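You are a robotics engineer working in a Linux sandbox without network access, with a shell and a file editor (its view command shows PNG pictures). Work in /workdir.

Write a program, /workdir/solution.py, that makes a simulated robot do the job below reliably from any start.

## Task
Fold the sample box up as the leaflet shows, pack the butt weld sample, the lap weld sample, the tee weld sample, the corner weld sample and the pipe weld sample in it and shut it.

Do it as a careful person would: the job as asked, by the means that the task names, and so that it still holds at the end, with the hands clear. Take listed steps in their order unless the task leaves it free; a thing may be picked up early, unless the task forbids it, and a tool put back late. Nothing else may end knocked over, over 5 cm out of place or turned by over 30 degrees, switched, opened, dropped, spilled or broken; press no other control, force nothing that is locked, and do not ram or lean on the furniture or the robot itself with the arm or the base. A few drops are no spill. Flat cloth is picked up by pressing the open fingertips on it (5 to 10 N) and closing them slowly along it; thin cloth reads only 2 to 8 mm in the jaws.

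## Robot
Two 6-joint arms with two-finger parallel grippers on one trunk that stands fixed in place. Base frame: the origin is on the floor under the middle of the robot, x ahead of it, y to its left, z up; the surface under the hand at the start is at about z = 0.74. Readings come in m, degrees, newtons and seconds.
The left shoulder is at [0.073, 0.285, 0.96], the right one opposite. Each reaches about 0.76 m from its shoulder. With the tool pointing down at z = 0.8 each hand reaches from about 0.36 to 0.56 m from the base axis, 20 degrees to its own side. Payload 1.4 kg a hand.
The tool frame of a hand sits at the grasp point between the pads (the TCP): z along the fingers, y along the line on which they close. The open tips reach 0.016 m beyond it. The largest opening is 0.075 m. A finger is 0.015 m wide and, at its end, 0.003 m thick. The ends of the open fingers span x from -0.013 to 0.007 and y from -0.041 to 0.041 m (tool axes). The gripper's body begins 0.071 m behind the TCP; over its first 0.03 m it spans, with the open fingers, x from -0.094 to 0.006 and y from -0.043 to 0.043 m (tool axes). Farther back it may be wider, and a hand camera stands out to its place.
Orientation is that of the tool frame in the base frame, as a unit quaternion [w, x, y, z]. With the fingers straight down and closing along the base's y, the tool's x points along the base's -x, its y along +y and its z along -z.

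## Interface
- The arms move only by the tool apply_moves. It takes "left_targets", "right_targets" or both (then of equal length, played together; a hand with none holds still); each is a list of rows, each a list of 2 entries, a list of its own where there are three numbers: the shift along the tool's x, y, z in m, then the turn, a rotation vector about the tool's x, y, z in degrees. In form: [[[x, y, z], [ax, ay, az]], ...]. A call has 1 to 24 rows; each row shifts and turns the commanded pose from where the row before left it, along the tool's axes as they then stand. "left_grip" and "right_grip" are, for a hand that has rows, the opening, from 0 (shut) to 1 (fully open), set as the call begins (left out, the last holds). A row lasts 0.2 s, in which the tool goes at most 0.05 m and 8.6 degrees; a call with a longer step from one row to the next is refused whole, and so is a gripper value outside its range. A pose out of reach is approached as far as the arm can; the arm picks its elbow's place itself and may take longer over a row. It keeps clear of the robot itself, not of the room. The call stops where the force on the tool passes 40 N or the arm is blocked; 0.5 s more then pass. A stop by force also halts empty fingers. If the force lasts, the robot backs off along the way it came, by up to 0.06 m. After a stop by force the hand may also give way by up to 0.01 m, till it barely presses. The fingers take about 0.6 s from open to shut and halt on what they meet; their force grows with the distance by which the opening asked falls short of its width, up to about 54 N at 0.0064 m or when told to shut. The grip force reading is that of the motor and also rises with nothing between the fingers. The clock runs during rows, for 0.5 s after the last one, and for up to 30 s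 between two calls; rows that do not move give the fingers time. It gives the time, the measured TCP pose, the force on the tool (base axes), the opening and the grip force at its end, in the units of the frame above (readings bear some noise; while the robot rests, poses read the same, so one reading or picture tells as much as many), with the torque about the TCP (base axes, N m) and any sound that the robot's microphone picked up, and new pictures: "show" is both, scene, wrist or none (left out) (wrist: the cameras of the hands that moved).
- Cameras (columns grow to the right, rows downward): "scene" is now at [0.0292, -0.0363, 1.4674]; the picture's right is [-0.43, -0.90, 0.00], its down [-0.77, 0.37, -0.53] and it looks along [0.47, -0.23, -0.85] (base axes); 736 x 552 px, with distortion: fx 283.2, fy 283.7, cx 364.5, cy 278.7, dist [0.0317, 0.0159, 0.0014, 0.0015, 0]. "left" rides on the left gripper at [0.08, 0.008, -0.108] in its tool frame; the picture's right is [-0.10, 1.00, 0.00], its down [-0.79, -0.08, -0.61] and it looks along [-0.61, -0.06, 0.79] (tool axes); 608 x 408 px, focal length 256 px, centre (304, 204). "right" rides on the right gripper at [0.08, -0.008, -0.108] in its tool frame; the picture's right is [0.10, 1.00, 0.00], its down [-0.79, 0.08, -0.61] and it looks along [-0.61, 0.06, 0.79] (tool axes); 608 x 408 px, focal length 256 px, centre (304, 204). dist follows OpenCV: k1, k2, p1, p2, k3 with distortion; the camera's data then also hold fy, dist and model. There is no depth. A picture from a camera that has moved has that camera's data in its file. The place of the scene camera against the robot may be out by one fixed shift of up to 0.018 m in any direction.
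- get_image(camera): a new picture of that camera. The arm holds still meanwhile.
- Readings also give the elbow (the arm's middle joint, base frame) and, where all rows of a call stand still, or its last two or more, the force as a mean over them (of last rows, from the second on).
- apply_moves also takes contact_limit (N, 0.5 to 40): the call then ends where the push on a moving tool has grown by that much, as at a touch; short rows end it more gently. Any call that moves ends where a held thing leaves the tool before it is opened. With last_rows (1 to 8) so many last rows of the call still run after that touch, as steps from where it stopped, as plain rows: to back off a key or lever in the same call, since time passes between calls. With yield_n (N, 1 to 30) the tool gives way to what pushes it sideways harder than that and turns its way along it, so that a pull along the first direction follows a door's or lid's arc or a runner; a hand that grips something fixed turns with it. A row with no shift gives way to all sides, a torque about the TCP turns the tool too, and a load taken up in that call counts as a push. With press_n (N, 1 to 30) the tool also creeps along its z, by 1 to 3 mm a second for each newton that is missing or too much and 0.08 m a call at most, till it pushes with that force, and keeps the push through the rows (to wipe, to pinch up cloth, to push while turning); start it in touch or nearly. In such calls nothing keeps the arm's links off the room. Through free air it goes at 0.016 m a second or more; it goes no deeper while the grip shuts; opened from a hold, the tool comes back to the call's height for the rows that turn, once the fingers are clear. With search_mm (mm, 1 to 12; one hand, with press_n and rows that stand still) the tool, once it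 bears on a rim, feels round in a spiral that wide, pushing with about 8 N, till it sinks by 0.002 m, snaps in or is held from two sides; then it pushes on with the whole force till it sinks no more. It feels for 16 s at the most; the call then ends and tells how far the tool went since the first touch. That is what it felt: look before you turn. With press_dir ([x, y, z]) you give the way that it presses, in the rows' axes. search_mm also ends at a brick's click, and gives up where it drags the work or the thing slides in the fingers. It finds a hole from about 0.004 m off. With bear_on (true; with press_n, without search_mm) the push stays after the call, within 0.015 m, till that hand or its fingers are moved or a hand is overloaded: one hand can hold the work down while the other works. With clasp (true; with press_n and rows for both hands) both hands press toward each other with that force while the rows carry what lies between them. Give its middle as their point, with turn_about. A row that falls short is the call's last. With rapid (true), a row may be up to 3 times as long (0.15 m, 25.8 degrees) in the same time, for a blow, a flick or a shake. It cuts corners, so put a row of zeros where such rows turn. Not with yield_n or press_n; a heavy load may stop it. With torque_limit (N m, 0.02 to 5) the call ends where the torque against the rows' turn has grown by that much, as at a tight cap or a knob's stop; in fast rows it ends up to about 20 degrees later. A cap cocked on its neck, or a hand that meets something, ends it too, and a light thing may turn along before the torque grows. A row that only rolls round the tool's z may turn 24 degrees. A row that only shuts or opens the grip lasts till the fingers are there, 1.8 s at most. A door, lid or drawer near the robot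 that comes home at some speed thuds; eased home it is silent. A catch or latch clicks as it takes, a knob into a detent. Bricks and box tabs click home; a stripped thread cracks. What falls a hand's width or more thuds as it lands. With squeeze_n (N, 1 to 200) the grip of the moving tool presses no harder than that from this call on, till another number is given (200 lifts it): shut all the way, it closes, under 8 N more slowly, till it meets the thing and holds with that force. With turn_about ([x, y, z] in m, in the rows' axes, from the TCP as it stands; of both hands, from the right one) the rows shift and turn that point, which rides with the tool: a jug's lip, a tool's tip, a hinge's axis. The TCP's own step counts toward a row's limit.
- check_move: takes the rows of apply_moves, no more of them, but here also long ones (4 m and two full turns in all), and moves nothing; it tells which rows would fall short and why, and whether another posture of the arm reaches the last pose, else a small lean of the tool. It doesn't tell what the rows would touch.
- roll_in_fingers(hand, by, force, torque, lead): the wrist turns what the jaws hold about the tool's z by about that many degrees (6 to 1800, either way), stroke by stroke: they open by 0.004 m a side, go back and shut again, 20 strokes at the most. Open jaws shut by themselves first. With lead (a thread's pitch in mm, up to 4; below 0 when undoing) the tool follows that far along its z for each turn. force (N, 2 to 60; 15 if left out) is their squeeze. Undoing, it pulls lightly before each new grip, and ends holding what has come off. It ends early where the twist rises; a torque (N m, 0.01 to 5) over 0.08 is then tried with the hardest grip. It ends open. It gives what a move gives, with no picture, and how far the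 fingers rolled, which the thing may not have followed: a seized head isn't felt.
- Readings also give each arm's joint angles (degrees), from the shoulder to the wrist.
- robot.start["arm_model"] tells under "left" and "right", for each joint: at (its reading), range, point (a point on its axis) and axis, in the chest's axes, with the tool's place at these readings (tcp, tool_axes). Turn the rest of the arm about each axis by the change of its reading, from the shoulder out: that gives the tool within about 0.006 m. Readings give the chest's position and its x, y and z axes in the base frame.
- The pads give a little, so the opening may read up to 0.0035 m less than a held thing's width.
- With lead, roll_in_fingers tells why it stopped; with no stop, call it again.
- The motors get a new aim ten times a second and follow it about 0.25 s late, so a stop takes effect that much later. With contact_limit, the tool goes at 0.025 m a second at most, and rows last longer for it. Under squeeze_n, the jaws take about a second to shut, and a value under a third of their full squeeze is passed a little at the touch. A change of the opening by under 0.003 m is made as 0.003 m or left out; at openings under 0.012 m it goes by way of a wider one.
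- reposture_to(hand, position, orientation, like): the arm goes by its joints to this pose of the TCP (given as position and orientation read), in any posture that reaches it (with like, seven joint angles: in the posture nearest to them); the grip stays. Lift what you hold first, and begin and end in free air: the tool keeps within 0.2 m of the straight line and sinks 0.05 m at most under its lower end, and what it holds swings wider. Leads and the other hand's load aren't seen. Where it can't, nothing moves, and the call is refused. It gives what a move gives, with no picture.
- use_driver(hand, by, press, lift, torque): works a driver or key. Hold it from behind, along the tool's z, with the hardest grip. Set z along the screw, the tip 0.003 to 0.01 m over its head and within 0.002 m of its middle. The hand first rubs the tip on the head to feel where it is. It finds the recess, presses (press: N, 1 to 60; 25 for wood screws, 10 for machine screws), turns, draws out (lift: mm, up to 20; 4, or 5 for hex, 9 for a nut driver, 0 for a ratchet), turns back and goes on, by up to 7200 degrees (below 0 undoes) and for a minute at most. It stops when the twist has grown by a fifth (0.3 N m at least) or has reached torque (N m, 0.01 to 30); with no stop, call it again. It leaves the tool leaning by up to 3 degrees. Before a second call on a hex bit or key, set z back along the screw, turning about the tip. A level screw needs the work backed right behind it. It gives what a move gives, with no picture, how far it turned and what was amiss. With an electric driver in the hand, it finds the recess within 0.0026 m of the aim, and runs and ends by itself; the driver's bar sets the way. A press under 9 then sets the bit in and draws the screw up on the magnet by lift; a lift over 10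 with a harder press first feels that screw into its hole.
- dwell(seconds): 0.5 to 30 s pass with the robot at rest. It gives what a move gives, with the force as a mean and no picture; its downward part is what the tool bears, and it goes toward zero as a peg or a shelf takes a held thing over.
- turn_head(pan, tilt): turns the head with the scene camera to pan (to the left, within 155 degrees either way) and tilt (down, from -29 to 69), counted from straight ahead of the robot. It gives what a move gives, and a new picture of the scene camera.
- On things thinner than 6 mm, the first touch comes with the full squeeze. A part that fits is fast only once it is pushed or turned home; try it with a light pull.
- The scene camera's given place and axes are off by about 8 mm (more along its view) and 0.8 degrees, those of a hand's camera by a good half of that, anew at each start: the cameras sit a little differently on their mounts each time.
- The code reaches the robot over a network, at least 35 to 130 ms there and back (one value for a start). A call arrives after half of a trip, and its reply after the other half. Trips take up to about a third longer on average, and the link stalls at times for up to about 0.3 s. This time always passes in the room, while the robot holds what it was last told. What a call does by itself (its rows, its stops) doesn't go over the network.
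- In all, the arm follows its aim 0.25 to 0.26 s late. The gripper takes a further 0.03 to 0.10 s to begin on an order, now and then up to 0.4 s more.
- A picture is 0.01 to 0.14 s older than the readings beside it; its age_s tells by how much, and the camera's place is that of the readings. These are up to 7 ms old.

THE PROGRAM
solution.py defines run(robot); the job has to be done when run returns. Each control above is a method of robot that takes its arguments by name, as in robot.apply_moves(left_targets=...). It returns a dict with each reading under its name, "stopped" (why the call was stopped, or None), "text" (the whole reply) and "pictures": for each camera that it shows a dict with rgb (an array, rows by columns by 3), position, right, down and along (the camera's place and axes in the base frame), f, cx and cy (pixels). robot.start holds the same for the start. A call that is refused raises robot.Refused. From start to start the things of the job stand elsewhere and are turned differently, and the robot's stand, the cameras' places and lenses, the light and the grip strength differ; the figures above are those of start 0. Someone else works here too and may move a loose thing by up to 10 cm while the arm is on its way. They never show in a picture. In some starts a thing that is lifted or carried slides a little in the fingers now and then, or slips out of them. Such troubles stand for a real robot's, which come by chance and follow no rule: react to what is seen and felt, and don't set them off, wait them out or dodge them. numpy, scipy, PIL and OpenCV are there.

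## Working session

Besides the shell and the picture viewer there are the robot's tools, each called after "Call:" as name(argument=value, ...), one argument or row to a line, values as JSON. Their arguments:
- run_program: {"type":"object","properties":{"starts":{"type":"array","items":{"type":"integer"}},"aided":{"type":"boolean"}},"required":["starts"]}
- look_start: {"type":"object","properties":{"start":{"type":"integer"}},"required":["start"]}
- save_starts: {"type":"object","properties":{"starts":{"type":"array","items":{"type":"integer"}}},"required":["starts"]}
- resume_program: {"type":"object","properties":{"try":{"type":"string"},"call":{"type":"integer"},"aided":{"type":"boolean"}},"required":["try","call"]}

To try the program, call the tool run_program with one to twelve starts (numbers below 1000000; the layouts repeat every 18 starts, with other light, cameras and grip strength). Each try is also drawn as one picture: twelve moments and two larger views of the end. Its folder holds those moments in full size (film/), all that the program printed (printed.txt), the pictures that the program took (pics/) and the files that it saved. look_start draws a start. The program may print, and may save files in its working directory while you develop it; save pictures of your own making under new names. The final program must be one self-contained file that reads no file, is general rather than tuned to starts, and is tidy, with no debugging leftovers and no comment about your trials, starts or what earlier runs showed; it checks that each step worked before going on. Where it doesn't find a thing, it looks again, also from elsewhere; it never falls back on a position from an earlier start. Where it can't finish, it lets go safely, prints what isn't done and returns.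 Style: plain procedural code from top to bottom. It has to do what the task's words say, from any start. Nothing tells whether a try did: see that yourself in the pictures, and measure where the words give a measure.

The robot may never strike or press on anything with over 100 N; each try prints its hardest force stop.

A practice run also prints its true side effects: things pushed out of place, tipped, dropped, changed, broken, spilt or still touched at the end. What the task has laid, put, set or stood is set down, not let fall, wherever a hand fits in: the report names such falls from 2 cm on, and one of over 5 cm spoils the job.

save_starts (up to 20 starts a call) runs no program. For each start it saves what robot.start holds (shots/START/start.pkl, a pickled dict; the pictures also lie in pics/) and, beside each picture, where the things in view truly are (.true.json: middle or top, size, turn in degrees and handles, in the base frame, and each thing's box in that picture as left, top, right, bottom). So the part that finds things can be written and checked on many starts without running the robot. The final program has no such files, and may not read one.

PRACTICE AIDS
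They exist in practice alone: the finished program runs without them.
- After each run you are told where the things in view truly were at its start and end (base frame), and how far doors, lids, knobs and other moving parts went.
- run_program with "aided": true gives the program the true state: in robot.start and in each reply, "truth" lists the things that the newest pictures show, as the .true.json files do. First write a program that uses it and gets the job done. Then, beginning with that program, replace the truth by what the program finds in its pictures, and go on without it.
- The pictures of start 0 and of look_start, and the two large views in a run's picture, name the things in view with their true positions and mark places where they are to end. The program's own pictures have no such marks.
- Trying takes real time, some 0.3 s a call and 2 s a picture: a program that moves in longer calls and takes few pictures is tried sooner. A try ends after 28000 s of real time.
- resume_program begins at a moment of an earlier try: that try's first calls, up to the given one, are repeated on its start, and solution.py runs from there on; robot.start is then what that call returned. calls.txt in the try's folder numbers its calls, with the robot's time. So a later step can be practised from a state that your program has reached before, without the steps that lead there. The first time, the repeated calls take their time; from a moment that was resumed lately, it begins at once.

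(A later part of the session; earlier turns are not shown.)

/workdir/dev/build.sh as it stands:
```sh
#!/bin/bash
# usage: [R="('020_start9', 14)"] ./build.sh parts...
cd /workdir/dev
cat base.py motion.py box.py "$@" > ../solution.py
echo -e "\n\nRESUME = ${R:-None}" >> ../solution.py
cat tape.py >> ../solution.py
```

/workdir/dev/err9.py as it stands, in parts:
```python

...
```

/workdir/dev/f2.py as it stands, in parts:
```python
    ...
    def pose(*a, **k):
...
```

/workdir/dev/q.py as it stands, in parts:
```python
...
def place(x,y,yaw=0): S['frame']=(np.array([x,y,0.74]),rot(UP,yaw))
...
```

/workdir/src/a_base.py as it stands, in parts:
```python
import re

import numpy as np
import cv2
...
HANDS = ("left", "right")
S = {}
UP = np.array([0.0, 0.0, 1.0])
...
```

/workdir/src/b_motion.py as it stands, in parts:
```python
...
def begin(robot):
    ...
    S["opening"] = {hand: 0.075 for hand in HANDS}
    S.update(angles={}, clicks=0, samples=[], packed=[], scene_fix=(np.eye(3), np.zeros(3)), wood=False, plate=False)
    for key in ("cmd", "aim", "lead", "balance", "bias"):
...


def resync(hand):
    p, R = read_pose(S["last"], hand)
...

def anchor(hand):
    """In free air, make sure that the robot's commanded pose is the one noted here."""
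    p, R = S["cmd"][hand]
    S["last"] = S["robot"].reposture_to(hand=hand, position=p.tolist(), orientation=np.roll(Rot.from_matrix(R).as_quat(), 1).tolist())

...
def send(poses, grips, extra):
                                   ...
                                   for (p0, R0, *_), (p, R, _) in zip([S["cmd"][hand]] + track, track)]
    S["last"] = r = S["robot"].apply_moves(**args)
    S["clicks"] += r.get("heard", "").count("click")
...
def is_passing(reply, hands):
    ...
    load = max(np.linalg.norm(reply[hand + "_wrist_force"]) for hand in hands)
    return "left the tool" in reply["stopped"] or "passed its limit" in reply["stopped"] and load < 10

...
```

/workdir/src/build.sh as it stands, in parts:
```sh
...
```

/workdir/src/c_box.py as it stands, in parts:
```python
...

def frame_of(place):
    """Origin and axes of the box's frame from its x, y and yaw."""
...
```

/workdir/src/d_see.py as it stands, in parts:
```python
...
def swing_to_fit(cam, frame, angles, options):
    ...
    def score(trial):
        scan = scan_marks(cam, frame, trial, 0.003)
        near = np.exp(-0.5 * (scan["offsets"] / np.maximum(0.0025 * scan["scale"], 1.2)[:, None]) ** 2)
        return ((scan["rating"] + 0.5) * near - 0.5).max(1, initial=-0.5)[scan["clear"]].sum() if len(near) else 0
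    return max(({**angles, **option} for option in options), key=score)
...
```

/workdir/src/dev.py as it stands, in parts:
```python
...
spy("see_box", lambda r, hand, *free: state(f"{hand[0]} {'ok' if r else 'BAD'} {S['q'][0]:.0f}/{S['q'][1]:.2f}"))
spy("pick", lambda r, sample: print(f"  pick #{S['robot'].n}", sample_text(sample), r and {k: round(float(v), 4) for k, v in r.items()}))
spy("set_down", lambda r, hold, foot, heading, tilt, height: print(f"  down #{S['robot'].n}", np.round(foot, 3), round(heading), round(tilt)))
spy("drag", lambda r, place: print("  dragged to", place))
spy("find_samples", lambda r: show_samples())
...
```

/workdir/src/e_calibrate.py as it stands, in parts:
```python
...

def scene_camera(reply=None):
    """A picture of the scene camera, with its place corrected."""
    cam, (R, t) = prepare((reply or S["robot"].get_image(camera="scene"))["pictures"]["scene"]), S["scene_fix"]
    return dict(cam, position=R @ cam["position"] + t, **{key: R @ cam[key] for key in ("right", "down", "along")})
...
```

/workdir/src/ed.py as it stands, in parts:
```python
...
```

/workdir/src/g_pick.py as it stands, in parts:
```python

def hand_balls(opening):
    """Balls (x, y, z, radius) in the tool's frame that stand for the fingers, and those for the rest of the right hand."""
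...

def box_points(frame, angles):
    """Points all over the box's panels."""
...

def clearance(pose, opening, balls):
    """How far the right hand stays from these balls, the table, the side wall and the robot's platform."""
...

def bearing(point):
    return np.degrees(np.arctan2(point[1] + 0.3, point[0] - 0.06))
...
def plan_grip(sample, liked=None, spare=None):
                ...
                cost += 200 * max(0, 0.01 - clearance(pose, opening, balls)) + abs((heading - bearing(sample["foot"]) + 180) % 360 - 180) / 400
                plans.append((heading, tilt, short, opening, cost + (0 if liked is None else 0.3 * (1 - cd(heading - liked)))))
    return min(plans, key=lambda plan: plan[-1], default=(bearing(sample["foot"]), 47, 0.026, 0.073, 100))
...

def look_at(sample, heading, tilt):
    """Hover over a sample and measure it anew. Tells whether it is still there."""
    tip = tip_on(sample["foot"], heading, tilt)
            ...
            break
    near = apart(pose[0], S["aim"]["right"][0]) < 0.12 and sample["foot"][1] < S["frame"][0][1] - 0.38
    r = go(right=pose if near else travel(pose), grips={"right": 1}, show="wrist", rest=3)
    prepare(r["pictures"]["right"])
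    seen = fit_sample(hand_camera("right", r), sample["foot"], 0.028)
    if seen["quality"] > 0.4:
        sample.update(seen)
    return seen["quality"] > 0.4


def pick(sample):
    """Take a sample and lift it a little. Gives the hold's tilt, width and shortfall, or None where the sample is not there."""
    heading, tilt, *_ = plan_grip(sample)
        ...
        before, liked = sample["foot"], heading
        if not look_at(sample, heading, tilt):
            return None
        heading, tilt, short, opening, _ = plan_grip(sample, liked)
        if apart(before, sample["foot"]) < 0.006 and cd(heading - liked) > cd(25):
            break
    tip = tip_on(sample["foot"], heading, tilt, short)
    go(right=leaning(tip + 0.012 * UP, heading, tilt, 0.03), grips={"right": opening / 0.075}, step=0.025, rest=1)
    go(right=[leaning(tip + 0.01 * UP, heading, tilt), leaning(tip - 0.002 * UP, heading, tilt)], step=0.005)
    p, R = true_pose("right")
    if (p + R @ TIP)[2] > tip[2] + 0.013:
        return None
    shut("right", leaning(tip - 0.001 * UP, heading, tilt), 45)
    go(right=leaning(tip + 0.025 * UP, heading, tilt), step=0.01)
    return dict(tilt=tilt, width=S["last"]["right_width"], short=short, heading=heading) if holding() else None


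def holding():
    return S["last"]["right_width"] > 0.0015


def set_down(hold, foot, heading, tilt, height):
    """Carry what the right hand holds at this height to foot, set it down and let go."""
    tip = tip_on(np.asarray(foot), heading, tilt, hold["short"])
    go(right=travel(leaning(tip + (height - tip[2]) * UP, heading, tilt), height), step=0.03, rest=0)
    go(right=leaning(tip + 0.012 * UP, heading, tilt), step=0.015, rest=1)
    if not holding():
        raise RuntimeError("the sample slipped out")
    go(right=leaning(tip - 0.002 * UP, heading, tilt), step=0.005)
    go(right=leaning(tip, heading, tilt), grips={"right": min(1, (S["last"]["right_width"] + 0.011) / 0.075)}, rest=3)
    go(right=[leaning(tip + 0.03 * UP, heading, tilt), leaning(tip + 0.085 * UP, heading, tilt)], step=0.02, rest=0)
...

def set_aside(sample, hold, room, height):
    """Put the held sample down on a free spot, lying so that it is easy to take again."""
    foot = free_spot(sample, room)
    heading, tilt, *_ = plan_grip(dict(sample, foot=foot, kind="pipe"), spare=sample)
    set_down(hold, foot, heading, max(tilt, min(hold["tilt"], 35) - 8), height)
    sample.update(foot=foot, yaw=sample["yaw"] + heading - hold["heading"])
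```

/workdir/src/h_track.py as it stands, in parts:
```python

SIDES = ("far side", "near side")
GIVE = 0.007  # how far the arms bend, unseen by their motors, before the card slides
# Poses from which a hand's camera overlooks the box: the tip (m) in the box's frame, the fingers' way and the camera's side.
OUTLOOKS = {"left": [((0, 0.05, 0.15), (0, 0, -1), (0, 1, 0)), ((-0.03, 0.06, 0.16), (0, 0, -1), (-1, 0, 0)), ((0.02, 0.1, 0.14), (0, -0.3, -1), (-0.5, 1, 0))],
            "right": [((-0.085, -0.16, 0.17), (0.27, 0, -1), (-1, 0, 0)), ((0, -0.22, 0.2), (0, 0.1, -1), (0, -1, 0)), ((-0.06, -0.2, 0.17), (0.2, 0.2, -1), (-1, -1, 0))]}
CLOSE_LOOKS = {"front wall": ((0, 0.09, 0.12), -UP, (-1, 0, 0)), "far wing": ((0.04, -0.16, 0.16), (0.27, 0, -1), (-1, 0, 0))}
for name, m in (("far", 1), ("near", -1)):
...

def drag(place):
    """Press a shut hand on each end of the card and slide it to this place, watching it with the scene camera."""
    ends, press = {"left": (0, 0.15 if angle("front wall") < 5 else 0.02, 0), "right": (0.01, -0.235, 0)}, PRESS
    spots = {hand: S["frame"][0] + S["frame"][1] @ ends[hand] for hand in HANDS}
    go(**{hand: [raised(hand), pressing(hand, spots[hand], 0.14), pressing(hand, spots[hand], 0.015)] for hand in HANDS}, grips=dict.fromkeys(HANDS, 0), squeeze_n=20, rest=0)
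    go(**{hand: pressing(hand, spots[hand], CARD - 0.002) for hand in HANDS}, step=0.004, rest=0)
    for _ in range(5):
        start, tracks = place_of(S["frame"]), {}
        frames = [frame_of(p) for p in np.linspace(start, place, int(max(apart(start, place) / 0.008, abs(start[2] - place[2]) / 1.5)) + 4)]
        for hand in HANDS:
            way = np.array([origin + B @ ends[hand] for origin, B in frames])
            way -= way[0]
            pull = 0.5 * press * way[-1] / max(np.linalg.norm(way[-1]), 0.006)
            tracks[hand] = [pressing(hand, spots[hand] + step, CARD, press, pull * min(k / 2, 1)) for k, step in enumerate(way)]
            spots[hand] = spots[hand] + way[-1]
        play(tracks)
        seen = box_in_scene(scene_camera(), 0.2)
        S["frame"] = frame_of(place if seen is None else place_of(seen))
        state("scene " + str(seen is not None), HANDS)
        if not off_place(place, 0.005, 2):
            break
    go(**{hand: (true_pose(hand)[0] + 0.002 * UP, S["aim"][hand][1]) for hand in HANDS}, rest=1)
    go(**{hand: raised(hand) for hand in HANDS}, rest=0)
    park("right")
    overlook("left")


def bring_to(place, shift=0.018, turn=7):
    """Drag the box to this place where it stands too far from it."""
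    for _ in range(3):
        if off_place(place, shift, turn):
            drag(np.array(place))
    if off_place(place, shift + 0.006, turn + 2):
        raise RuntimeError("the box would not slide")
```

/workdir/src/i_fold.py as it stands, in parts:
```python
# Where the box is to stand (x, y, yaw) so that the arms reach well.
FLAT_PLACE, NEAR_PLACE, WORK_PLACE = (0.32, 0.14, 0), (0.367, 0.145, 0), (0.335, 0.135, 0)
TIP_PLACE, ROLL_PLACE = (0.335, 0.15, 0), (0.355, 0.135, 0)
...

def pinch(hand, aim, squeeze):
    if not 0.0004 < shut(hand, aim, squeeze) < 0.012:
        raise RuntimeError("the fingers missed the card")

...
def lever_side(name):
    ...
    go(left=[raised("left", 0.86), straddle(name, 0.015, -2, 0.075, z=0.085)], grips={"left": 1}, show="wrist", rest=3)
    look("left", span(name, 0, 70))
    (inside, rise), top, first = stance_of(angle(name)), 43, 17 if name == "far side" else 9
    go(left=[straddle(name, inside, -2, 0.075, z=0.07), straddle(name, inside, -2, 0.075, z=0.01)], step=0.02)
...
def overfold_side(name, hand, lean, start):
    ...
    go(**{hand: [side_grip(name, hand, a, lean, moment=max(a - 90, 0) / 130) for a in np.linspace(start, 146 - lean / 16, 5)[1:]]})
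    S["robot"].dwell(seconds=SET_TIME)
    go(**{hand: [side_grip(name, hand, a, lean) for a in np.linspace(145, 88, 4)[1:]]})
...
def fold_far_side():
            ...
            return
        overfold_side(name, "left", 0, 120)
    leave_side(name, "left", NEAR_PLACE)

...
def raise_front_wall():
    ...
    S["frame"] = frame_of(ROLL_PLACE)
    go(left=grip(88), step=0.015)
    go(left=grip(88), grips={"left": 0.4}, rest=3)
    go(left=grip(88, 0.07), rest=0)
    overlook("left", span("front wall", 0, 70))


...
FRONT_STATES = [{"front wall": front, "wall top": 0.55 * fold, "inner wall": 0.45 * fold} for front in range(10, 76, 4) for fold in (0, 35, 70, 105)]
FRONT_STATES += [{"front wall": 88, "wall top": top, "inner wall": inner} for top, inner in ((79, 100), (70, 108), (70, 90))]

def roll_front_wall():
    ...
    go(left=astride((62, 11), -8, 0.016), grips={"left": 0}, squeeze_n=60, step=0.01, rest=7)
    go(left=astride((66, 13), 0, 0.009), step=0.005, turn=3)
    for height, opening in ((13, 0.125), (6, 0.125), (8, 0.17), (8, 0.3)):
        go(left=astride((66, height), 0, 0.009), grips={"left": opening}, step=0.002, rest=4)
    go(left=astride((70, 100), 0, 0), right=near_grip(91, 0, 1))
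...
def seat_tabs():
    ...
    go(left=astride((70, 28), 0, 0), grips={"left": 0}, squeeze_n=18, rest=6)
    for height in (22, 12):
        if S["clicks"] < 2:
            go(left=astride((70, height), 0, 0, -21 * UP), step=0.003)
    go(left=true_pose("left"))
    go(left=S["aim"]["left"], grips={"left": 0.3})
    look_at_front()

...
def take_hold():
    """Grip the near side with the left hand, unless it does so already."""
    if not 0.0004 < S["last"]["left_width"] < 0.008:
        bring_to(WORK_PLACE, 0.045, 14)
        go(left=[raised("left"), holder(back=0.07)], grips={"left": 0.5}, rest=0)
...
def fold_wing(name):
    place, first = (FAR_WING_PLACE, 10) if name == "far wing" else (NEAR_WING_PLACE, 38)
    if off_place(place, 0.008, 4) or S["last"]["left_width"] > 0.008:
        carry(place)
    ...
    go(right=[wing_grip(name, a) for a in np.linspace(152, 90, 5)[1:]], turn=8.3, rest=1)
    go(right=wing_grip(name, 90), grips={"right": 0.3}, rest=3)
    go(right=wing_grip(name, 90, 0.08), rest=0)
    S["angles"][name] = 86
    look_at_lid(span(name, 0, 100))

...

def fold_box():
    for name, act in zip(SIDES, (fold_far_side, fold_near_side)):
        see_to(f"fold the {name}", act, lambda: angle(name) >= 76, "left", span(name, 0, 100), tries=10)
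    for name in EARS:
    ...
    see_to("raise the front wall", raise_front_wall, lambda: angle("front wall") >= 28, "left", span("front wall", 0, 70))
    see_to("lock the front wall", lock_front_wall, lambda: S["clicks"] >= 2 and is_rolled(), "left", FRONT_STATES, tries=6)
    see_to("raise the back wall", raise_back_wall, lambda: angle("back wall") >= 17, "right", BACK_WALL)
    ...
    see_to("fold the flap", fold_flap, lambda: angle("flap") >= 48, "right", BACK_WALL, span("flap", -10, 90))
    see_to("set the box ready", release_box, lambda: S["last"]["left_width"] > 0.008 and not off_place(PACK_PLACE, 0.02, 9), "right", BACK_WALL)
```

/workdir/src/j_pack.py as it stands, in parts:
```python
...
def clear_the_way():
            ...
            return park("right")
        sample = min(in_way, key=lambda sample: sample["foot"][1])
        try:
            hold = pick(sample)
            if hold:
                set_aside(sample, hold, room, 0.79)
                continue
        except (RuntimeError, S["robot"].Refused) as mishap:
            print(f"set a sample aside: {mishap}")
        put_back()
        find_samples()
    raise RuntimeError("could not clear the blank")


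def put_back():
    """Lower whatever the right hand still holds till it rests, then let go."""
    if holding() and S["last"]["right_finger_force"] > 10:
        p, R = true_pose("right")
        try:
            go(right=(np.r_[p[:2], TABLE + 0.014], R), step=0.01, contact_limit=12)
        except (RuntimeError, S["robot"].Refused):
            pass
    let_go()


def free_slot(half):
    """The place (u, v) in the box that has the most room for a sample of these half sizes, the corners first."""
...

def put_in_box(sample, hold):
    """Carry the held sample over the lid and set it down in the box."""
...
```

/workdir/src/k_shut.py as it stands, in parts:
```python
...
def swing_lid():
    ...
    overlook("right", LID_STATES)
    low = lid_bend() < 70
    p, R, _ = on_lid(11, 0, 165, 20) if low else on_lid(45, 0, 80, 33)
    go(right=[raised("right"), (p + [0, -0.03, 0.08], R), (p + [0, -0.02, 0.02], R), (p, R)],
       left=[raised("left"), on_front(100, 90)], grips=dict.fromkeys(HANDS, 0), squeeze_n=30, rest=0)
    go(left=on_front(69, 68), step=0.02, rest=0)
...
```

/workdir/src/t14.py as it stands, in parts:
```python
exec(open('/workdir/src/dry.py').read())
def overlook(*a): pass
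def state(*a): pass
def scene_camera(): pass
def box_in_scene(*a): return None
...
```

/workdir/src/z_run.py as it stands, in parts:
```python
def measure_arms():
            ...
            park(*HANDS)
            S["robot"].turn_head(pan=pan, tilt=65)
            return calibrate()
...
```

View /workdir/v/a.png

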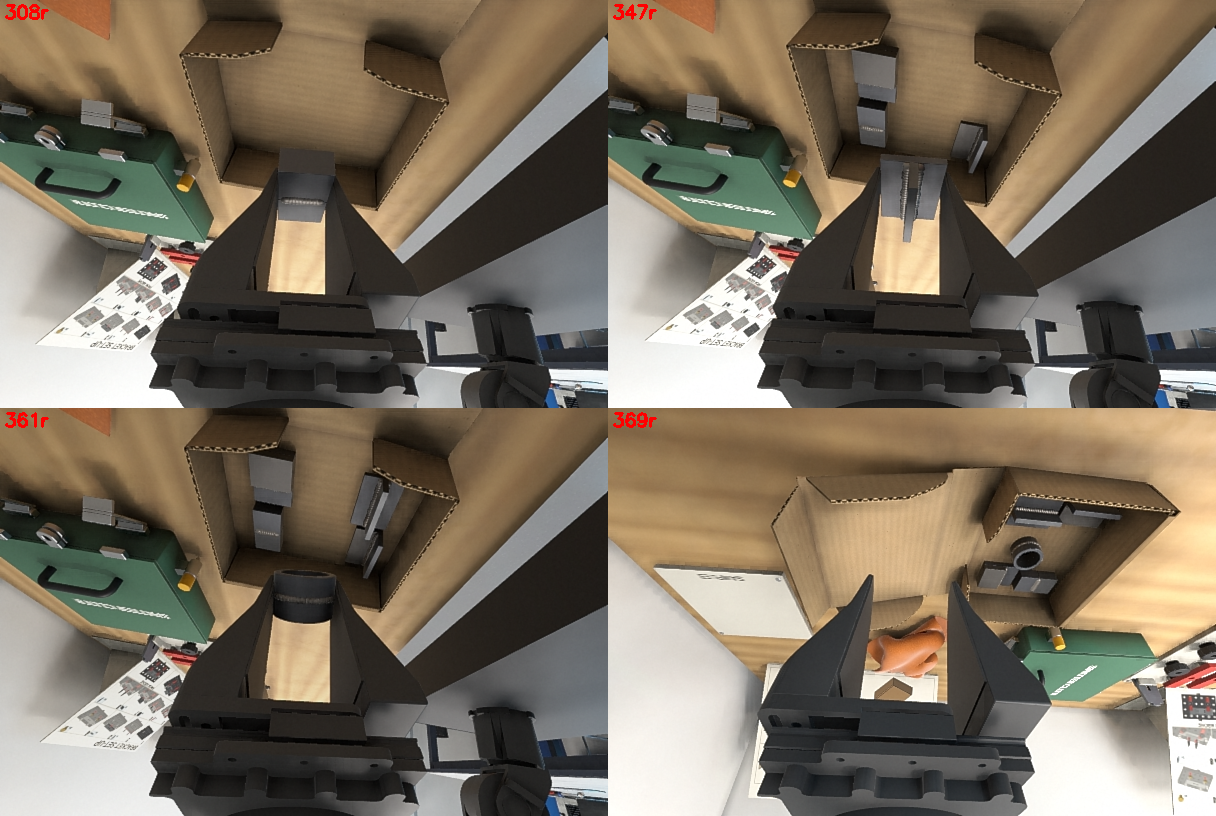

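```bash
cd /workdir/src; cp -r . ../src_bak1; python3 - <<'E'
from ed import sub
# drag
s=open('h_track.py').read()
a=s.index('def drag(place):'); b=s.index('def bring_to')
s=s[:a]+'''def drag(place):
    """Press a shut hand on each end of the card and slide it to this place, watching it with the scene camera."""
    ends, press = {"left": (0, 0.15 if angle("front wall") < 5 else 0.02, 0), "right": (0.01, -0.235, 0)}, 5
    spots = {hand: on_table(ends[hand]) for hand in HANDS}
    go(**{hand: [raised(hand), pressing(hand, spots[hand], 0.14), pressing(hand, spots[hand], 0.015)] for hand in HANDS}, grips=dict.fromkeys(HANDS, 0), squeeze_n=20, rest=0)
    go(**{hand: pressing(hand, spots[hand], -0.003) for hand in HANDS}, step=0.004)
    levels = {hand: np.clip(tip_of(hand)[2] - TABLE, -0.001, 0.008) for hand in HANDS}
    for _ in range(5):
        start, tracks = place_of(S["frame"]), {}
        frames = [frame_of(p) for p in np.linspace(start, place, int(max(apart(start, place) / 0.008, abs(start[2] - place[2]) / 1.5)) + 4)]
        for hand in HANDS:
            way = np.array([origin + B @ ends[hand] for origin, B in frames])
            way -= way[0]
            pull = 0.5 * press * way[-1] / max(np.linalg.norm(way[-1]), 0.006)
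            tracks[hand] = [pressing(hand, spots[hand] + step, levels[hand], press, pull * min(k / 2, 1)) for k, step in enumerate(way)]
            spots[hand] = spots[hand] + way[-1]
        play(tracks)
        seen = box_in_scene(scene_camera(), 0.2)
        S["frame"] = frame_of(place if seen is None else place_of(seen))
        if not off_place(place, 0.005, 2) or any(apart(tip_of(hand), on_table(ends[hand])) > 0.035 for hand in HANDS):
            break
    go(**{hand: (true_pose(hand)[0] + 0.002 * UP, S["aim"][hand][1]) for hand in HANDS}, rest=1)
    go(**{hand: raised(hand) for hand in HANDS}, rest=0)
    park("right")
    overlook("left")


'''+s[b:]
s=s.replace('GIVE = 0.007  # how far the arms bend, unseen by their motors, before the card slides\n','')
s=s.replace('''CLOSE_LOOKS = {"front wall": ((0, 0.09, 0.12), -UP, (-1, 0, 0)), "far wing": ((0.04, -0.16, 0.16), (0.27, 0, -1), (-1, 0, 0))}''',
'''CLOSE_LOOKS = {"front wall": ((0, 0.14, 0.12), -UP, (0, 1, 0)), "far wing": ((0.09, -0.17, 0.14), (0.15, 0, -1), (0, -1, 0))}''')
open('h_track.py','w').write(s)
sub('c_box.py','def frame_of(place):','''def on_table(point):
    """A point of the box's frame in the base frame."""
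    return S["frame"][0] + S["frame"][1] @ point


def frame_of(place):''')
sub('b_motion.py','def anchor(hand):','''def tip_of(hand):
    p, R = true_pose(hand)
    return p + R @ TIP


def anchor(hand):''')
sub('b_motion.py','''    return "left the tool" in reply["stopped"] or "passed its limit" in reply["stopped"] and load < 10''',
'''    held = all(reply[hand + "_width"] > 0.0004 for hand in hands)
    return "left the tool" in reply["stopped"] and held or "passed its limit" in reply["stopped"] and load < 10''')
sub('b_motion.py','samples=[], packed=[], ','samples=[], packed=[], misses=[], hold=None, ')
sub('d_see.py','''        near = np.exp(-0.5 * (scan["offsets"] / np.maximum(0.0025 * scan["scale"], 1.2)[:, None]) ** 2)
        return ((scan["rating"] + 0.5) * near - 0.5).max(1, initial=-0.5)[scan["clear"]].sum() if len(near) else 0''',
'''        near = np.exp(-0.5 * (scan["offsets"] / np.maximum(0.0025 * scan["scale"], 1.2)[:, None]) ** 2)
        return ((gaussian_filter1d(scan["rating"], 2, axis=0) + 0.5) * near - 0.5).max(1)[scan["clear"]].sum() if len(near) else 0''')
# sides
sub('i_fold.py','(0.32, 0.14, 0), (0.367, 0.145, 0)','(0.303, 0.14, 0), (0.361, 0.145, 0)')
sub('i_fold.py','look("left", span(name, 0, 70))\n    (inside','look("left", span(name, max(0, angle(name) - 10), 70))\n    (inside')
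sub('i_fold.py','''            return
        overfold_side(name, "left", 0, 120)''','''            return
        S["frame"][0][0] = max(S["frame"][0][0], FLAT_PLACE[0])
        overfold_side(name, "left", 0, 120)''')
sub('i_fold.py','tries=10','tries=16')
# front wall
sub('i_fold.py','''def pinch(hand, aim, squeeze):
    if not 0.0004 < shut(hand, aim, squeeze) < 0.012:
        raise RuntimeError("the fingers missed the card")''','''def has_card(hand):
    return 0.0004 < S["last"][hand + "_width"] < 0.008


def pinch(hand, aim, squeeze):
    if not 0.0004 < shut(hand, aim, squeeze) < 0.012:
        raise RuntimeError("the fingers missed the card")''')
sub('i_fold.py','''    go(left=grip(88), step=0.015)
    go(left=grip(88), grips={"left": 0.4}, rest=3)
    go(left=grip(88, 0.07), rest=0)
    overlook("left", span("front wall", 0, 70))''','''    go(left=grip(88), step=0.015)
    least = 22 if has_card("left") else 0
    go(left=grip(88), grips={"left": 0.4}, rest=3)
    go(left=grip(88, 0.07), rest=0)
    overlook("left", span("front wall", least, 70))''')
sub('i_fold.py','''    go(left=astride((66, 13), 0, 0.009), step=0.005, turn=3)
    for height''','''    go(left=astride((66, 13), 0, 0.009), step=0.005, turn=3)
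    doubled = is_double()
    for height''')
sub('i_fold.py','''    park("right")
    look_at_front()


def look_at_front():
    go(left=astride((70, 105), 0, 0), grips={"left": 0.5}, show="wrist")
    look("left", FRONT_STATES)
''','''    park("right")
    look_at_front(doubled)


def is_double():
    """Whether the left jaws have both layers of the front wall between them."""
    return 0.0055 < S["last"]["left_width"] < 0.014


def look_at_front(doubled):
    go(left=astride((70, 105), 0, 0), grips={"left": 0.5}, show="wrist")
    if doubled or S["clicks"] >= 2:
        S["angles"].update(LOCKED if S["clicks"] >= 2 else ROLLED)
        look("left")
    else:
        look("left", FRONT_STATES)
''')
sub('i_fold.py','''FRONT_STATES += [{"front wall": 88, "wall top": top, "inner wall": inner} for top, inner in ((79, 100), (70, 108), (70, 90))]''',
'''ROLLED, LOCKED = {"front wall": 89, "wall top": 70, "inner wall": 108}, {"front wall": 89, "wall top": 80, "inner wall": 100}
FRONT_STATES += [ROLLED, LOCKED, {**ROLLED, "inner wall": 90}]''')
sub('i_fold.py','''    for height in (22, 12):
        if S["clicks"] < 2:''','''    doubled = is_double()
    for height in (22, 12):
        if doubled and S["clicks"] < 2:''')
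sub('i_fold.py','''    go(left=S["aim"]["left"], grips={"left": 0.3})
    look_at_front()''','''    go(left=S["aim"]["left"], grips={"left": 0.3})
    look_at_front(doubled)''')
sub('i_fold.py','lambda: S["clicks"] >= 2 and is_rolled(), "left", FRONT_STATES, tries=6)','lambda: S["clicks"] >= 2, "left", FRONT_STATES, tries=6)\n    S["angles"].update(LOCKED)')
sub('i_fold.py','''    if not 0.0004 < S["last"]["left_width"] < 0.008:
        bring_to''','''    if not has_card("left"):
        bring_to''')
sub('i_fold.py','''or S["last"]["left_width"] > 0.008:''','''or not has_card("left"):''',0)
sub('i_fold.py','''    go(right=wing_grip(name, 90), grips={"right": 0.3}, rest=3)''','''    least = 60 if has_card("right") else 0
    go(right=wing_grip(name, 90), grips={"right": 0.3}, rest=3)''')
sub('i_fold.py','look_at_lid(span(name, 0, 100))','look_at_lid(span(name, least, 100))')
sub('i_fold.py','''    see_to("set the box ready", release_box, lambda: S["last"]["left_width"] > 0.008 and not off_place(PACK_PLACE, 0.02, 9), "right", BACK_WALL)''','''    set_box_ready()''')
sub('i_fold.py','''def fold_box():''','''def set_box_ready():
    see_to("set the box ready", release_box, lambda: not has_card("left") and not off_place(PACK_PLACE, 0.02, 9), "right", BACK_WALL)


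def fold_box():''')
E
grep -n "clicks" *.py | grep -v "^t[0-9]" | cut -c1-170; grep -h "heard" ../runs/05[5-9]_*/printed.txt ../runs/05[5-9]_*/log.txt 2>/dev/null| sed 's/heard [0-9]* //' | sort | uniq -c
```

```text
b_motion.py:14:    S.update(angles={}, clicks=0, samples=[], packed=[], misses=[], hold=None, scene_fix=(np.eye(3), np.zeros(3)), wood=False, plate=False)
b_motion.py:85:    S["clicks"] += r.get("heard", "").count("click")
i_fold.py:259:    if doubled or S["clicks"] >= 2:
i_fold.py:260:        S["angles"].update(LOCKED if S["clicks"] >= 2 else ROLLED)
i_fold.py:273:        if doubled and S["clicks"] < 2:
i_fold.py:286:        S["clicks"] = 0
i_fold.py:288:    if is_rolled() and S["clicks"] < 2:
i_fold.py:393:    see_to("lock the front wall", lock_front_wall, lambda: S["clicks"] >= 2, "left", FRONT_STATES, tries=6)
     12 click, click
```

```bash
cd /workdir/src; python3 - <<'E'
from ed import sub
s=open('g_pick.py').read()
a=s.index('def hand_balls'); b=s.index('def box_points')
s=s[:a]+'''def hand_balls(pose, opening):
    """Centres and radii of balls that stand for the right hand and its wrist; the first fifty are the fingers."""
    slices = ((0.014, -0.009, 0.003), (0.002, -0.023, 0.006), (-0.014, -0.039, 0.01), (-0.034, -0.058, 0.016), (-0.056, -0.082, 0.026))
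    balls = [(x, side * (opening + thick) / 2, z, thick / 2) for z, front, thick in slices for x in np.linspace(front, 0.005 - thick / 2, 5) for side in (-1, 1)]
    balls += [(x, y, -0.087, 0.016) for x in np.linspace(-0.08, -0.008, 4) for y in np.linspace(-0.033, 0.033, 4)]
    balls = np.array(balls + [(0.08, -0.008, -0.108, 0.022), (0.04, -0.005, -0.108, 0.01), (-0.044, 0, -0.125, 0.04), (-0.044, 0, -0.165, 0.04)])
    centres, q = pose[0] + balls[:, :3] @ pose[1].T, joints_for("right", *pose)
    pitch = q[1:4].sum() - 90
    motor = centres[-1] + 0.055 * np.array([sd(pitch) * cd(q[0]), sd(pitch) * sd(q[0]), cd(pitch)])
    return np.vstack([centres, motor]), np.r_[balls[:, 3], 0.042]


'''+s[b:]
a=s.index('def clearance'); b=s.index('def bearing')
s=s[:a]+'''def wall_gap(pose, opening):
    """How far the right hand stays from the wall along the table's right edge."""
    centres, radii = hand_balls(pose, opening)
    return (centres[:, 1] - radii).min() - S["table_edge"] + 0.012


def clearance(pose, opening, balls):
    """How far the right hand stays from these balls, the table, the robot's platform and, on its way in too, the wall."""
    centres, radii = hand_balls(pose, opening)
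    x, _, z = centres.T
    return min((cdist(centres, balls[:, :3]) - radii[:, None] - balls[:, 3]).min(), (z - radii)[50:].min() - TABLE,
               (np.maximum(x - 0.16, z - 0.865) - radii).min(), wall_gap(pose, opening) - max(0, 0.03 * pose[1][1, 2]))


'''+s[b:]
s=s.replace('''                plans.append((heading''','''                cost += sum(0.4 + 0.8 * (cd(heading - tried) > cd(25)) for foot, tried in S["misses"] if apart(foot, sample["foot"]) < 0.025)
                plans.append((heading''')
s=s.replace('''            break
    near = apart''','''            break
    pose[0][1] += max(0, 0.012 - wall_gap(pose, 0.075))
    near = apart''')
a=s.index('    tip = tip_on(sample["foot"], heading, tilt, short)\n    go(right=leaning(tip + 0.012'); b=s.index('def set_down')
s=s[:a]+'''    tip = tip_on(sample["foot"], heading, tilt, short)
    S["misses"].append((sample["foot"], heading))
    go(right=leaning(tip + 0.012 * UP, heading, tilt, 0.03), grips={"right": opening / 0.075}, step=0.025, rest=1)
    go(right=[leaning(tip + 0.01 * UP, heading, tilt), leaning(tip - 0.002 * UP, heading, tilt)], step=0.005)
    if tip_of("right")[2] > tip[2] + 0.013:
        raise RuntimeError("the fingers landed on something")
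    width = shut("right", leaning(tip - 0.001 * UP, heading, tilt), 45)
    S["hold"] = dict(foot=sample["foot"], heading=heading, tilt=tilt, short=short, width=width)
    go(right=leaning(tip + 0.025 * UP, heading, tilt), step=0.01)
    check_hold()
    S["misses"].pop()


def holding():
    return S["hold"] is not None and S["last"]["right_width"] > 0.0015


def check_hold():
    if not holding():
        raise RuntimeError("the fingers are empty")


'''+s[b:]
s=s.replace('''    """Take a sample and lift it a little. Gives the hold's tilt, width and shortfall, or None where the sample is not there."""''','''    """Take a sample and lift it a little."""''')
s=s.replace('''        if not look_at(sample, heading, tilt):
            return None
''','''        look_at(sample, heading, tilt)
''')
s=s.replace('''    """Hover over a sample and measure it anew. Tells whether it is still there."""''','''    """Hover over a sample and measure it anew."""''')
s=s.replace('''    if seen["quality"] > 0.4:
        sample.update(seen)
    return seen["quality"] > 0.4
''','''    if seen["quality"] < 0.4:
        S["misses"].append((sample["foot"], heading))
        raise RuntimeError("it is not where it was seen")
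    sample.update(seen)
''')
s=s.replace('def set_down(hold, foot, heading, tilt, height):','def set_down(foot, heading, tilt, height):')
s=s.replace('tip_on(np.asarray(foot), heading, tilt, hold["short"])','tip_on(np.asarray(foot), heading, tilt, S["hold"]["short"])')
s=s.replace('''    if not holding():
        raise RuntimeError("the sample slipped out")
    go(right=leaning(tip - 0.002 * UP, heading, tilt), step=0.005)
''','''    check_hold()
    go(right=leaning(tip - 0.002 * UP, heading, tilt), step=0.005)
    S["hold"] = None
''')
s=s.replace('''def set_aside(sample, hold, room, height):
    """Put the held sample down on a free spot, lying so that it is easy to take again."""
    foot = free_spot(sample, room)''','''def set_aside(sample, room):
    """Put the held sample down on a free spot, lying so that it is easy to take again."""
    foot, hold = free_spot(sample, room), S["hold"]''')
s=s.replace('''set_down(hold, foot, heading, max(tilt, min(hold["tilt"], 35) - 8), height)''','''set_down(foot, heading, max(tilt, min(hold["tilt"], 35) - 8), 0.79)''')
open('g_pick.py','w').write(s)

s=open('j_pack.py').read()
a=s.index('        sample = min(in_way'); b=s.index('def free_slot')
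s=s[:a]+'''        try:
            sample = min(in_way, key=lambda sample: sample["foot"][1])
            pick(sample)
            set_aside(sample, room)
        except MISHAPS as mishap:
            print(f"set a sample aside: {mishap}")
            put_back()
            find_samples()
    raise RuntimeError("could not clear the blank")


def put_back():
    """Take a sample that is still held back to where it lay, or else lower it till it rests; then let go."""
    try:
        if holding():
            set_down(S["hold"]["foot"], S["hold"]["heading"], S["hold"]["tilt"], 0.885 if angle("back wall") else 0.79)
    except MISHAPS:
        with suppress(*MISHAPS):
            if holding():
                go(right=(np.r_[true_pose("right")[0][:2], TABLE + 0.014], true_pose("right")[1]), step=0.01, contact_limit=12)
    S["hold"] = None
    let_go()


'''+s[b:]
a=s.index('def put_in_box')
s=s[:a]+'''def check_contents():
    """Look into the box: forget each place that turns out empty, and note a sample that lies at none of them."""
    go(right=travel(over_box(), 0.86), show="wrist", rest=3)
    cam = hand_camera("right", S["last"])
    if not see_box("right"):
        raise RuntimeError("the box is not where it was")
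    floor = np.mgrid[-0.08:0.081:0.003, -0.06:0.052:0.003].reshape(2, -1).T
    pixels = project(cam, [on_table([u, v, 0.012]) for u, v in floor])
    steel = floor[map_coordinates(prepare(cam)["tint"], pixels.T[::-1], order=0, mode="nearest") < 0.22]
    S["packed"] = [(place, half) for place, half in S["packed"] if (abs(steel - place) < half + 0.005).all(1).sum() > 15]
    for place, half in S["packed"]:
        steel = steel[(abs(steel - place) > half + 0.014).any(1)]
    if len(steel) > 50 and len(S["packed"]) + len(S["samples"]) < len(SAMPLES):
        S["packed"].append((np.median(steel, axis=0), np.array([0.026, 0.026])))


def put_in_box(sample):
    """Carry the held sample over the lid and set it down in the box."""
    hold = S["hold"]
    go(right=travel(over_box(), 0.885), step=0.03, show="wrist", rest=3)
    check_hold()
    look("right")
    half = np.array([0.025, 0.018] if hold["width"] > 0.042 else [0.018 if hold["width"] < 0.02 else hold["width"] / 2, 0.025])
    slot = free_slot(half)
    foot, heading = on_table([*slot, CARD]), place_of(S["frame"])[2] + 90
    tilts = np.arange(np.clip(hold["tilt"] - 12, 18, 28), 34, 2)
    tilt = next((t for t in tilts if margin("right", *leaning(tip_on(foot, heading, t) + 0.07 * UP, heading, t)) > 4), tilts[-1])
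    set_down(foot, heading, tilt, TABLE + 0.075)
    S["packed"].append((slot, half))
    S["samples"] = [other for other in S["samples"] if other is not sample]
    check_contents()


def take_stock():
    """Find the box and the samples anew, in it and around it."""
    S["samples"] = []
    find_box("right", BACK_WALL)
    set_box_ready()
    check_contents()
    find_samples()


def pack_samples():
    """Put the samples into the box, the handiest first. One that can only be had by its end is first brought nearer."""
    for _ in range(20):
        try:
            if not S["samples"] and len(S["packed"]) < len(SAMPLES):
                take_stock()
            if not S["samples"]:
                break
            sample = min(S["samples"], key=lambda sample: plan_grip(sample)[-1])
            pick(sample)
            if S["hold"]["short"]:
                set_aside(sample, room_from_blank([place_of(S["frame"])]))
            else:
                put_in_box(sample)
        except MISHAPS as mishap:
            print(f"pack a sample: {mishap}")
            put_back()
            S["samples"] = []
    park("right")
'''
open('j_pack.py','w').write(s)
sub('a_base.py','import re\n','import re\nfrom contextlib import suppress\n')
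sub('a_base.py','S = {}\n','S = {}\nMISHAPS = (RuntimeError,)\n')
E
grep -n "Refused" [a-n]_*.py z_run.py
```

```text
h_track.py:69:            except (RuntimeError, S["robot"].Refused):
h_track.py:94:        except (RuntimeError, S["robot"].Refused) as mishap:
z_run.py:9:        except (RuntimeError, S["robot"].Refused) as mishap:
z_run.py:29:    except (RuntimeError, robot.Refused) as mishap:
```

```bash
cd /workdir/src; python3 - <<'E'
from ed import sub
sub('a_base.py','MISHAPS = (RuntimeError,)','MISHAPS = (RuntimeError, ValueError, IndexError, cv2.error)')
for f in ('h_track.py','z_run.py'):
    s=open(f).read().replace('(RuntimeError, S["robot"].Refused)','MISHAPS').replace('(RuntimeError, robot.Refused)','MISHAPS'); open(f,'w').write(s)
sub('b_motion.py','def resync(hand):','''def ask(control, **args):
    """Call one of the robot's controls; a refusal counts as a mishap."""
    try:
        return getattr(S["robot"], control)(**args)
    except S["robot"].Refused as refusal:
        raise RuntimeError(str(refusal)) from None


def resync(hand):''')
sub('b_motion.py','S["robot"].reposture_to(hand=hand','ask("reposture_to", hand=hand')
sub('b_motion.py','S["robot"].apply_moves(**args)','ask("apply_moves", **args)')
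sub('e_calibrate.py','''def scene_camera(reply=None):''','''def scene_camera():''')
sub('e_calibrate.py','prepare((reply or S["robot"].get_image(camera="scene"))["pictures"]["scene"])','prepare(ask("get_image", camera="scene")["pictures"]["scene"])')
sub('i_fold.py','S["robot"].dwell(seconds=SET_TIME)','ask("dwell", seconds=SET_TIME)',0)
sub('k_shut.py','S["robot"].dwell(seconds=SET_TIME)','ask("dwell", seconds=SET_TIME)',0)
sub('z_run.py','S["robot"].turn_head(pan=pan, tilt=65)','ask("turn_head", pan=pan, tilt=65)')
sub('h_track.py','''            try:
                p, R = true_pose(hand)
                S["aim"]''','''            with suppress(*MISHAPS):
                p, R = true_pose(hand)
                S["aim"]''')
sub('h_track.py','''                    anchor(hand)
            except MISHAPS:
                pass
''','''                    anchor(hand)
''')
sub('k_shut.py','''    low = lid_bend() < 70
''','''    low = lid_bend() < 70
    if low:
        set_box_ready()
''')
sub('i_fold.py','''    see_to("lock the front wall"''','''    S["clicks"] = 0
    see_to("lock the front wall"''')
sub('dev.py','''sample_text(sample), r and {k: round(float(v), 4) for k, v in r.items()}))''','''sample_text(sample), {k: round(float(v), 4) for k, v in S["hold"].items() if k != "foot"}))''')
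sub('dev.py','lambda r, hold, foot, heading','lambda r, foot, heading')
sub('dev.py','spy("drag"','spy("check_contents", lambda r: print("  contents", len(S["packed"]), S.get("steel")))\nspy("drag"')
E
grep -n 'S\["robot"\]' [a-n]_*.py z_run.py
cat > t15.py <<'E'
exec(open('/workdir/src/dry.py').read())
for tag,place,ang,hand,name in (('front',ROLL_PLACE,EARED,'left','front wall'),('front',(0.33,0.135,0),EARED,'left','front wall'),('front',(0.38,0.16,8),EARED,'left','front wall'),('fwing',FAR_WING_PLACE,EARED,'right','far wing'),('fwing',(0.37,0.15,-8),EARED,'right','far wing')):
    r=fresh(place,ang)
    if hand=='right': go(left=holder(),grips={'left':0}); r.log=[]
    go(**{hand:[raised(hand),at(*CLOSE_LOOKS[name])]}); report(r,tag)
def look(*a): pass
for x in (0.281,0.29,0.303,0.325):
  for yaw in (-9,0,9):
    r=fresh((x,0.14,yaw),{}); lever_side('far side'); report(r,f'lever far {x} {yaw}')
for x in (0.346,0.361):
  for yaw in (-7,0,7):
    r=fresh((x,0.145,yaw),{'far side':84}); lever_side('near side'); report(r,f'lever near {x} {yaw}')
for yaw in (-9,0,9):
    r=fresh((0.303,0.14,yaw),{}); go(left=side_grip('far side','left',125)); r.log=[]; overfold_side('far side','left',0,120); report(r,f'over {yaw}')
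E
python3 t15.py
```

```text
b_motion.py:10:    S["robot"] = robot
b_motion.py:24:        return getattr(S["robot"], control)(**args)
b_motion.py:25:    except S["robot"].Refused as refusal:
front: arms 445 body 132,138 joints 19,19 shift 0
front: arms 442 body 123,138 joints 19,19 shift 0
front: arms 470 body 133,138 joints 19,19 shift 0
fwing: arms 101 body 67,138 joints 27,19 shift 0
fwing: arms 98 body 82,138 joints 31,17 shift 0
lever far 0.281 -9: arms 281 body 43,138 joints 19,19 shift 0
lever far 0.281 0: arms 291 body 50,138 joints 19,19 shift 0
lever far 0.281 9: arms 291 body 58,138 joints 19,19 shift 0
lever far 0.29 -9: arms 284 body 50,138 joints 19,19 shift 0
lever far 0.29 0: arms 292 body 57,138 joints 19,19 shift 0
lever far 0.29 9: arms 292 body 66,138 joints 19,19 shift 0
lever far 0.303 -9: arms 287 body 61,138 joints 19,19 shift 0
lever far 0.303 0: arms 294 body 68,138 joints 19,19 shift 0
lever far 0.303 9: arms 293 body 77,138 joints 19,19 shift 0
lever far 0.325 -9: arms 292 body 79,138 joints 19,19 shift 0
lever far 0.325 0: arms 297 body 87,138 joints 19,19 shift 0
lever far 0.325 9: arms 295 body 96,138 joints 19,19 shift 0
lever near 0.346 -7: arms 301 body 15,138 joints 12,19 shift 27
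lever near 0.346 0: arms 280 body 15,138 joints 16,19 shift 13
lever near 0.346 7: arms 265 body 15,138 joints 19,19 shift 11
lever near 0.361 -7: arms 303 body 15,138 joints 12,19 shift 13
lever near 0.361 0: arms 282 body 15,138 joints 16,19 shift 0
lever near 0.361 7: arms 267 body 18,138 joints 19,19 shift 0
over -9: arms 292 body 11,138 joints 22,19 shift 0
over 0: arms 295 body 21,138 joints 28,19 shift 0
over 9: arms 291 body 33,138 joints 32,19 shift 0
```

```bash
cd /workdir/src; cat > t16.py <<'E'
exec(open('/workdir/src/w.py').read())
for run,ids in (('058_start12',(308,320,335,347,361)),('058_start17',None),('055_start16',None)):
    T=truth_states(run); S.update(pickle.load(open(f'/workdir/runs/{run}/cal.pkl','rb')))
    for i,(r,fr,ang) in T.items():
        if 'right' not in r['pictures'] or ang.get('flap',0)<40 or ang.get('back wall',0)>40: continue
        S['last']=r; S['frame']=fr; S['angles']=dict(ang)
        if np.linalg.norm(true_pose('right')[0]-over_box()[0])>0.025 if 'over_box' in globals() else 0: continue
        ok=see_box('right'); cam=hand_camera('right',r)
        floor = np.mgrid[-0.08:0.081:0.003, -0.06:0.052:0.003].reshape(2, -1).T
        pixels = project(cam, [on_table([u, v, 0.012]) for u, v in floor])
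        t=map_coordinates(prepare(cam)["tint"], pixels.T[::-1], order=0, mode="nearest")
        steel=floor[t<0.22]
        print(run,i,ok,len(steel),[int((abs(steel-p)<[0.022,0.029]).all(1).sum()) for p in ((.05,.024),(-.05,.024),(.05,-.033),(-.05,-.033),(0,0))],np.percentile(t,[5,50,95]))
E
python3 t16.py
```

```text
058_start12 308 True 73 [0, 5, 0, 0, 0] [0.3631 0.4533 0.495 ]
058_start12 320 True 189 [189, 0, 0, 0, 0] [-0.0189  0.4453  0.4928]
058_start12 335 True 379 [191, 170, 0, 0, 0] [-0.0199  0.4388  0.4844]
058_start12 347 True 556 [187, 166, 172, 0, 0] [-0.0521  0.4381  0.4964]
058_start12 361 True 756 [194, 177, 169, 185, 0] [-0.0568  0.4353  0.5167]
058_start17 341 True 17 [0, 4, 0, 0, 0] [0.425  0.447  0.4811]
058_start17 353 True 224 [204, 0, 0, 0, 0] [0.0478 0.4401 0.4788]
058_start17 365 True 392 [206, 162, 0, 0, 0] [0.0415 0.4376 0.4801]
058_start17 382 True 488 [210, 159, 93, 0, 0] [-0.0259  0.4338  0.5022]
058_start17 396 True 652 [210, 198, 95, 126, 0] [-0.0575  0.4251  0.5079]
055_start16 345 True 0 [0, 0, 0, 0, 0] [0.4188 0.4418 0.4864]
055_start16 357 True 168 [101, 13, 0, 0, 0] [0.1302 0.4401 0.4865]
055_start16 370 True 293 [108, 155, 0, 0, 0] [-0.0371  0.4305  0.4887]
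055_start16 383 True 484 [122, 156, 157, 0, 0] [-0.062   0.4244  0.5027]
055_start16 398 True 699 [126, 177, 153, 157, 0] [-0.0634  0.4208  0.5103]
```

```bash
cd /workdir/src; ./build.sh z_run.py; python3 -m pyflakes ../solution.py 2>/dev/null | head
```

```text
(no output)
```

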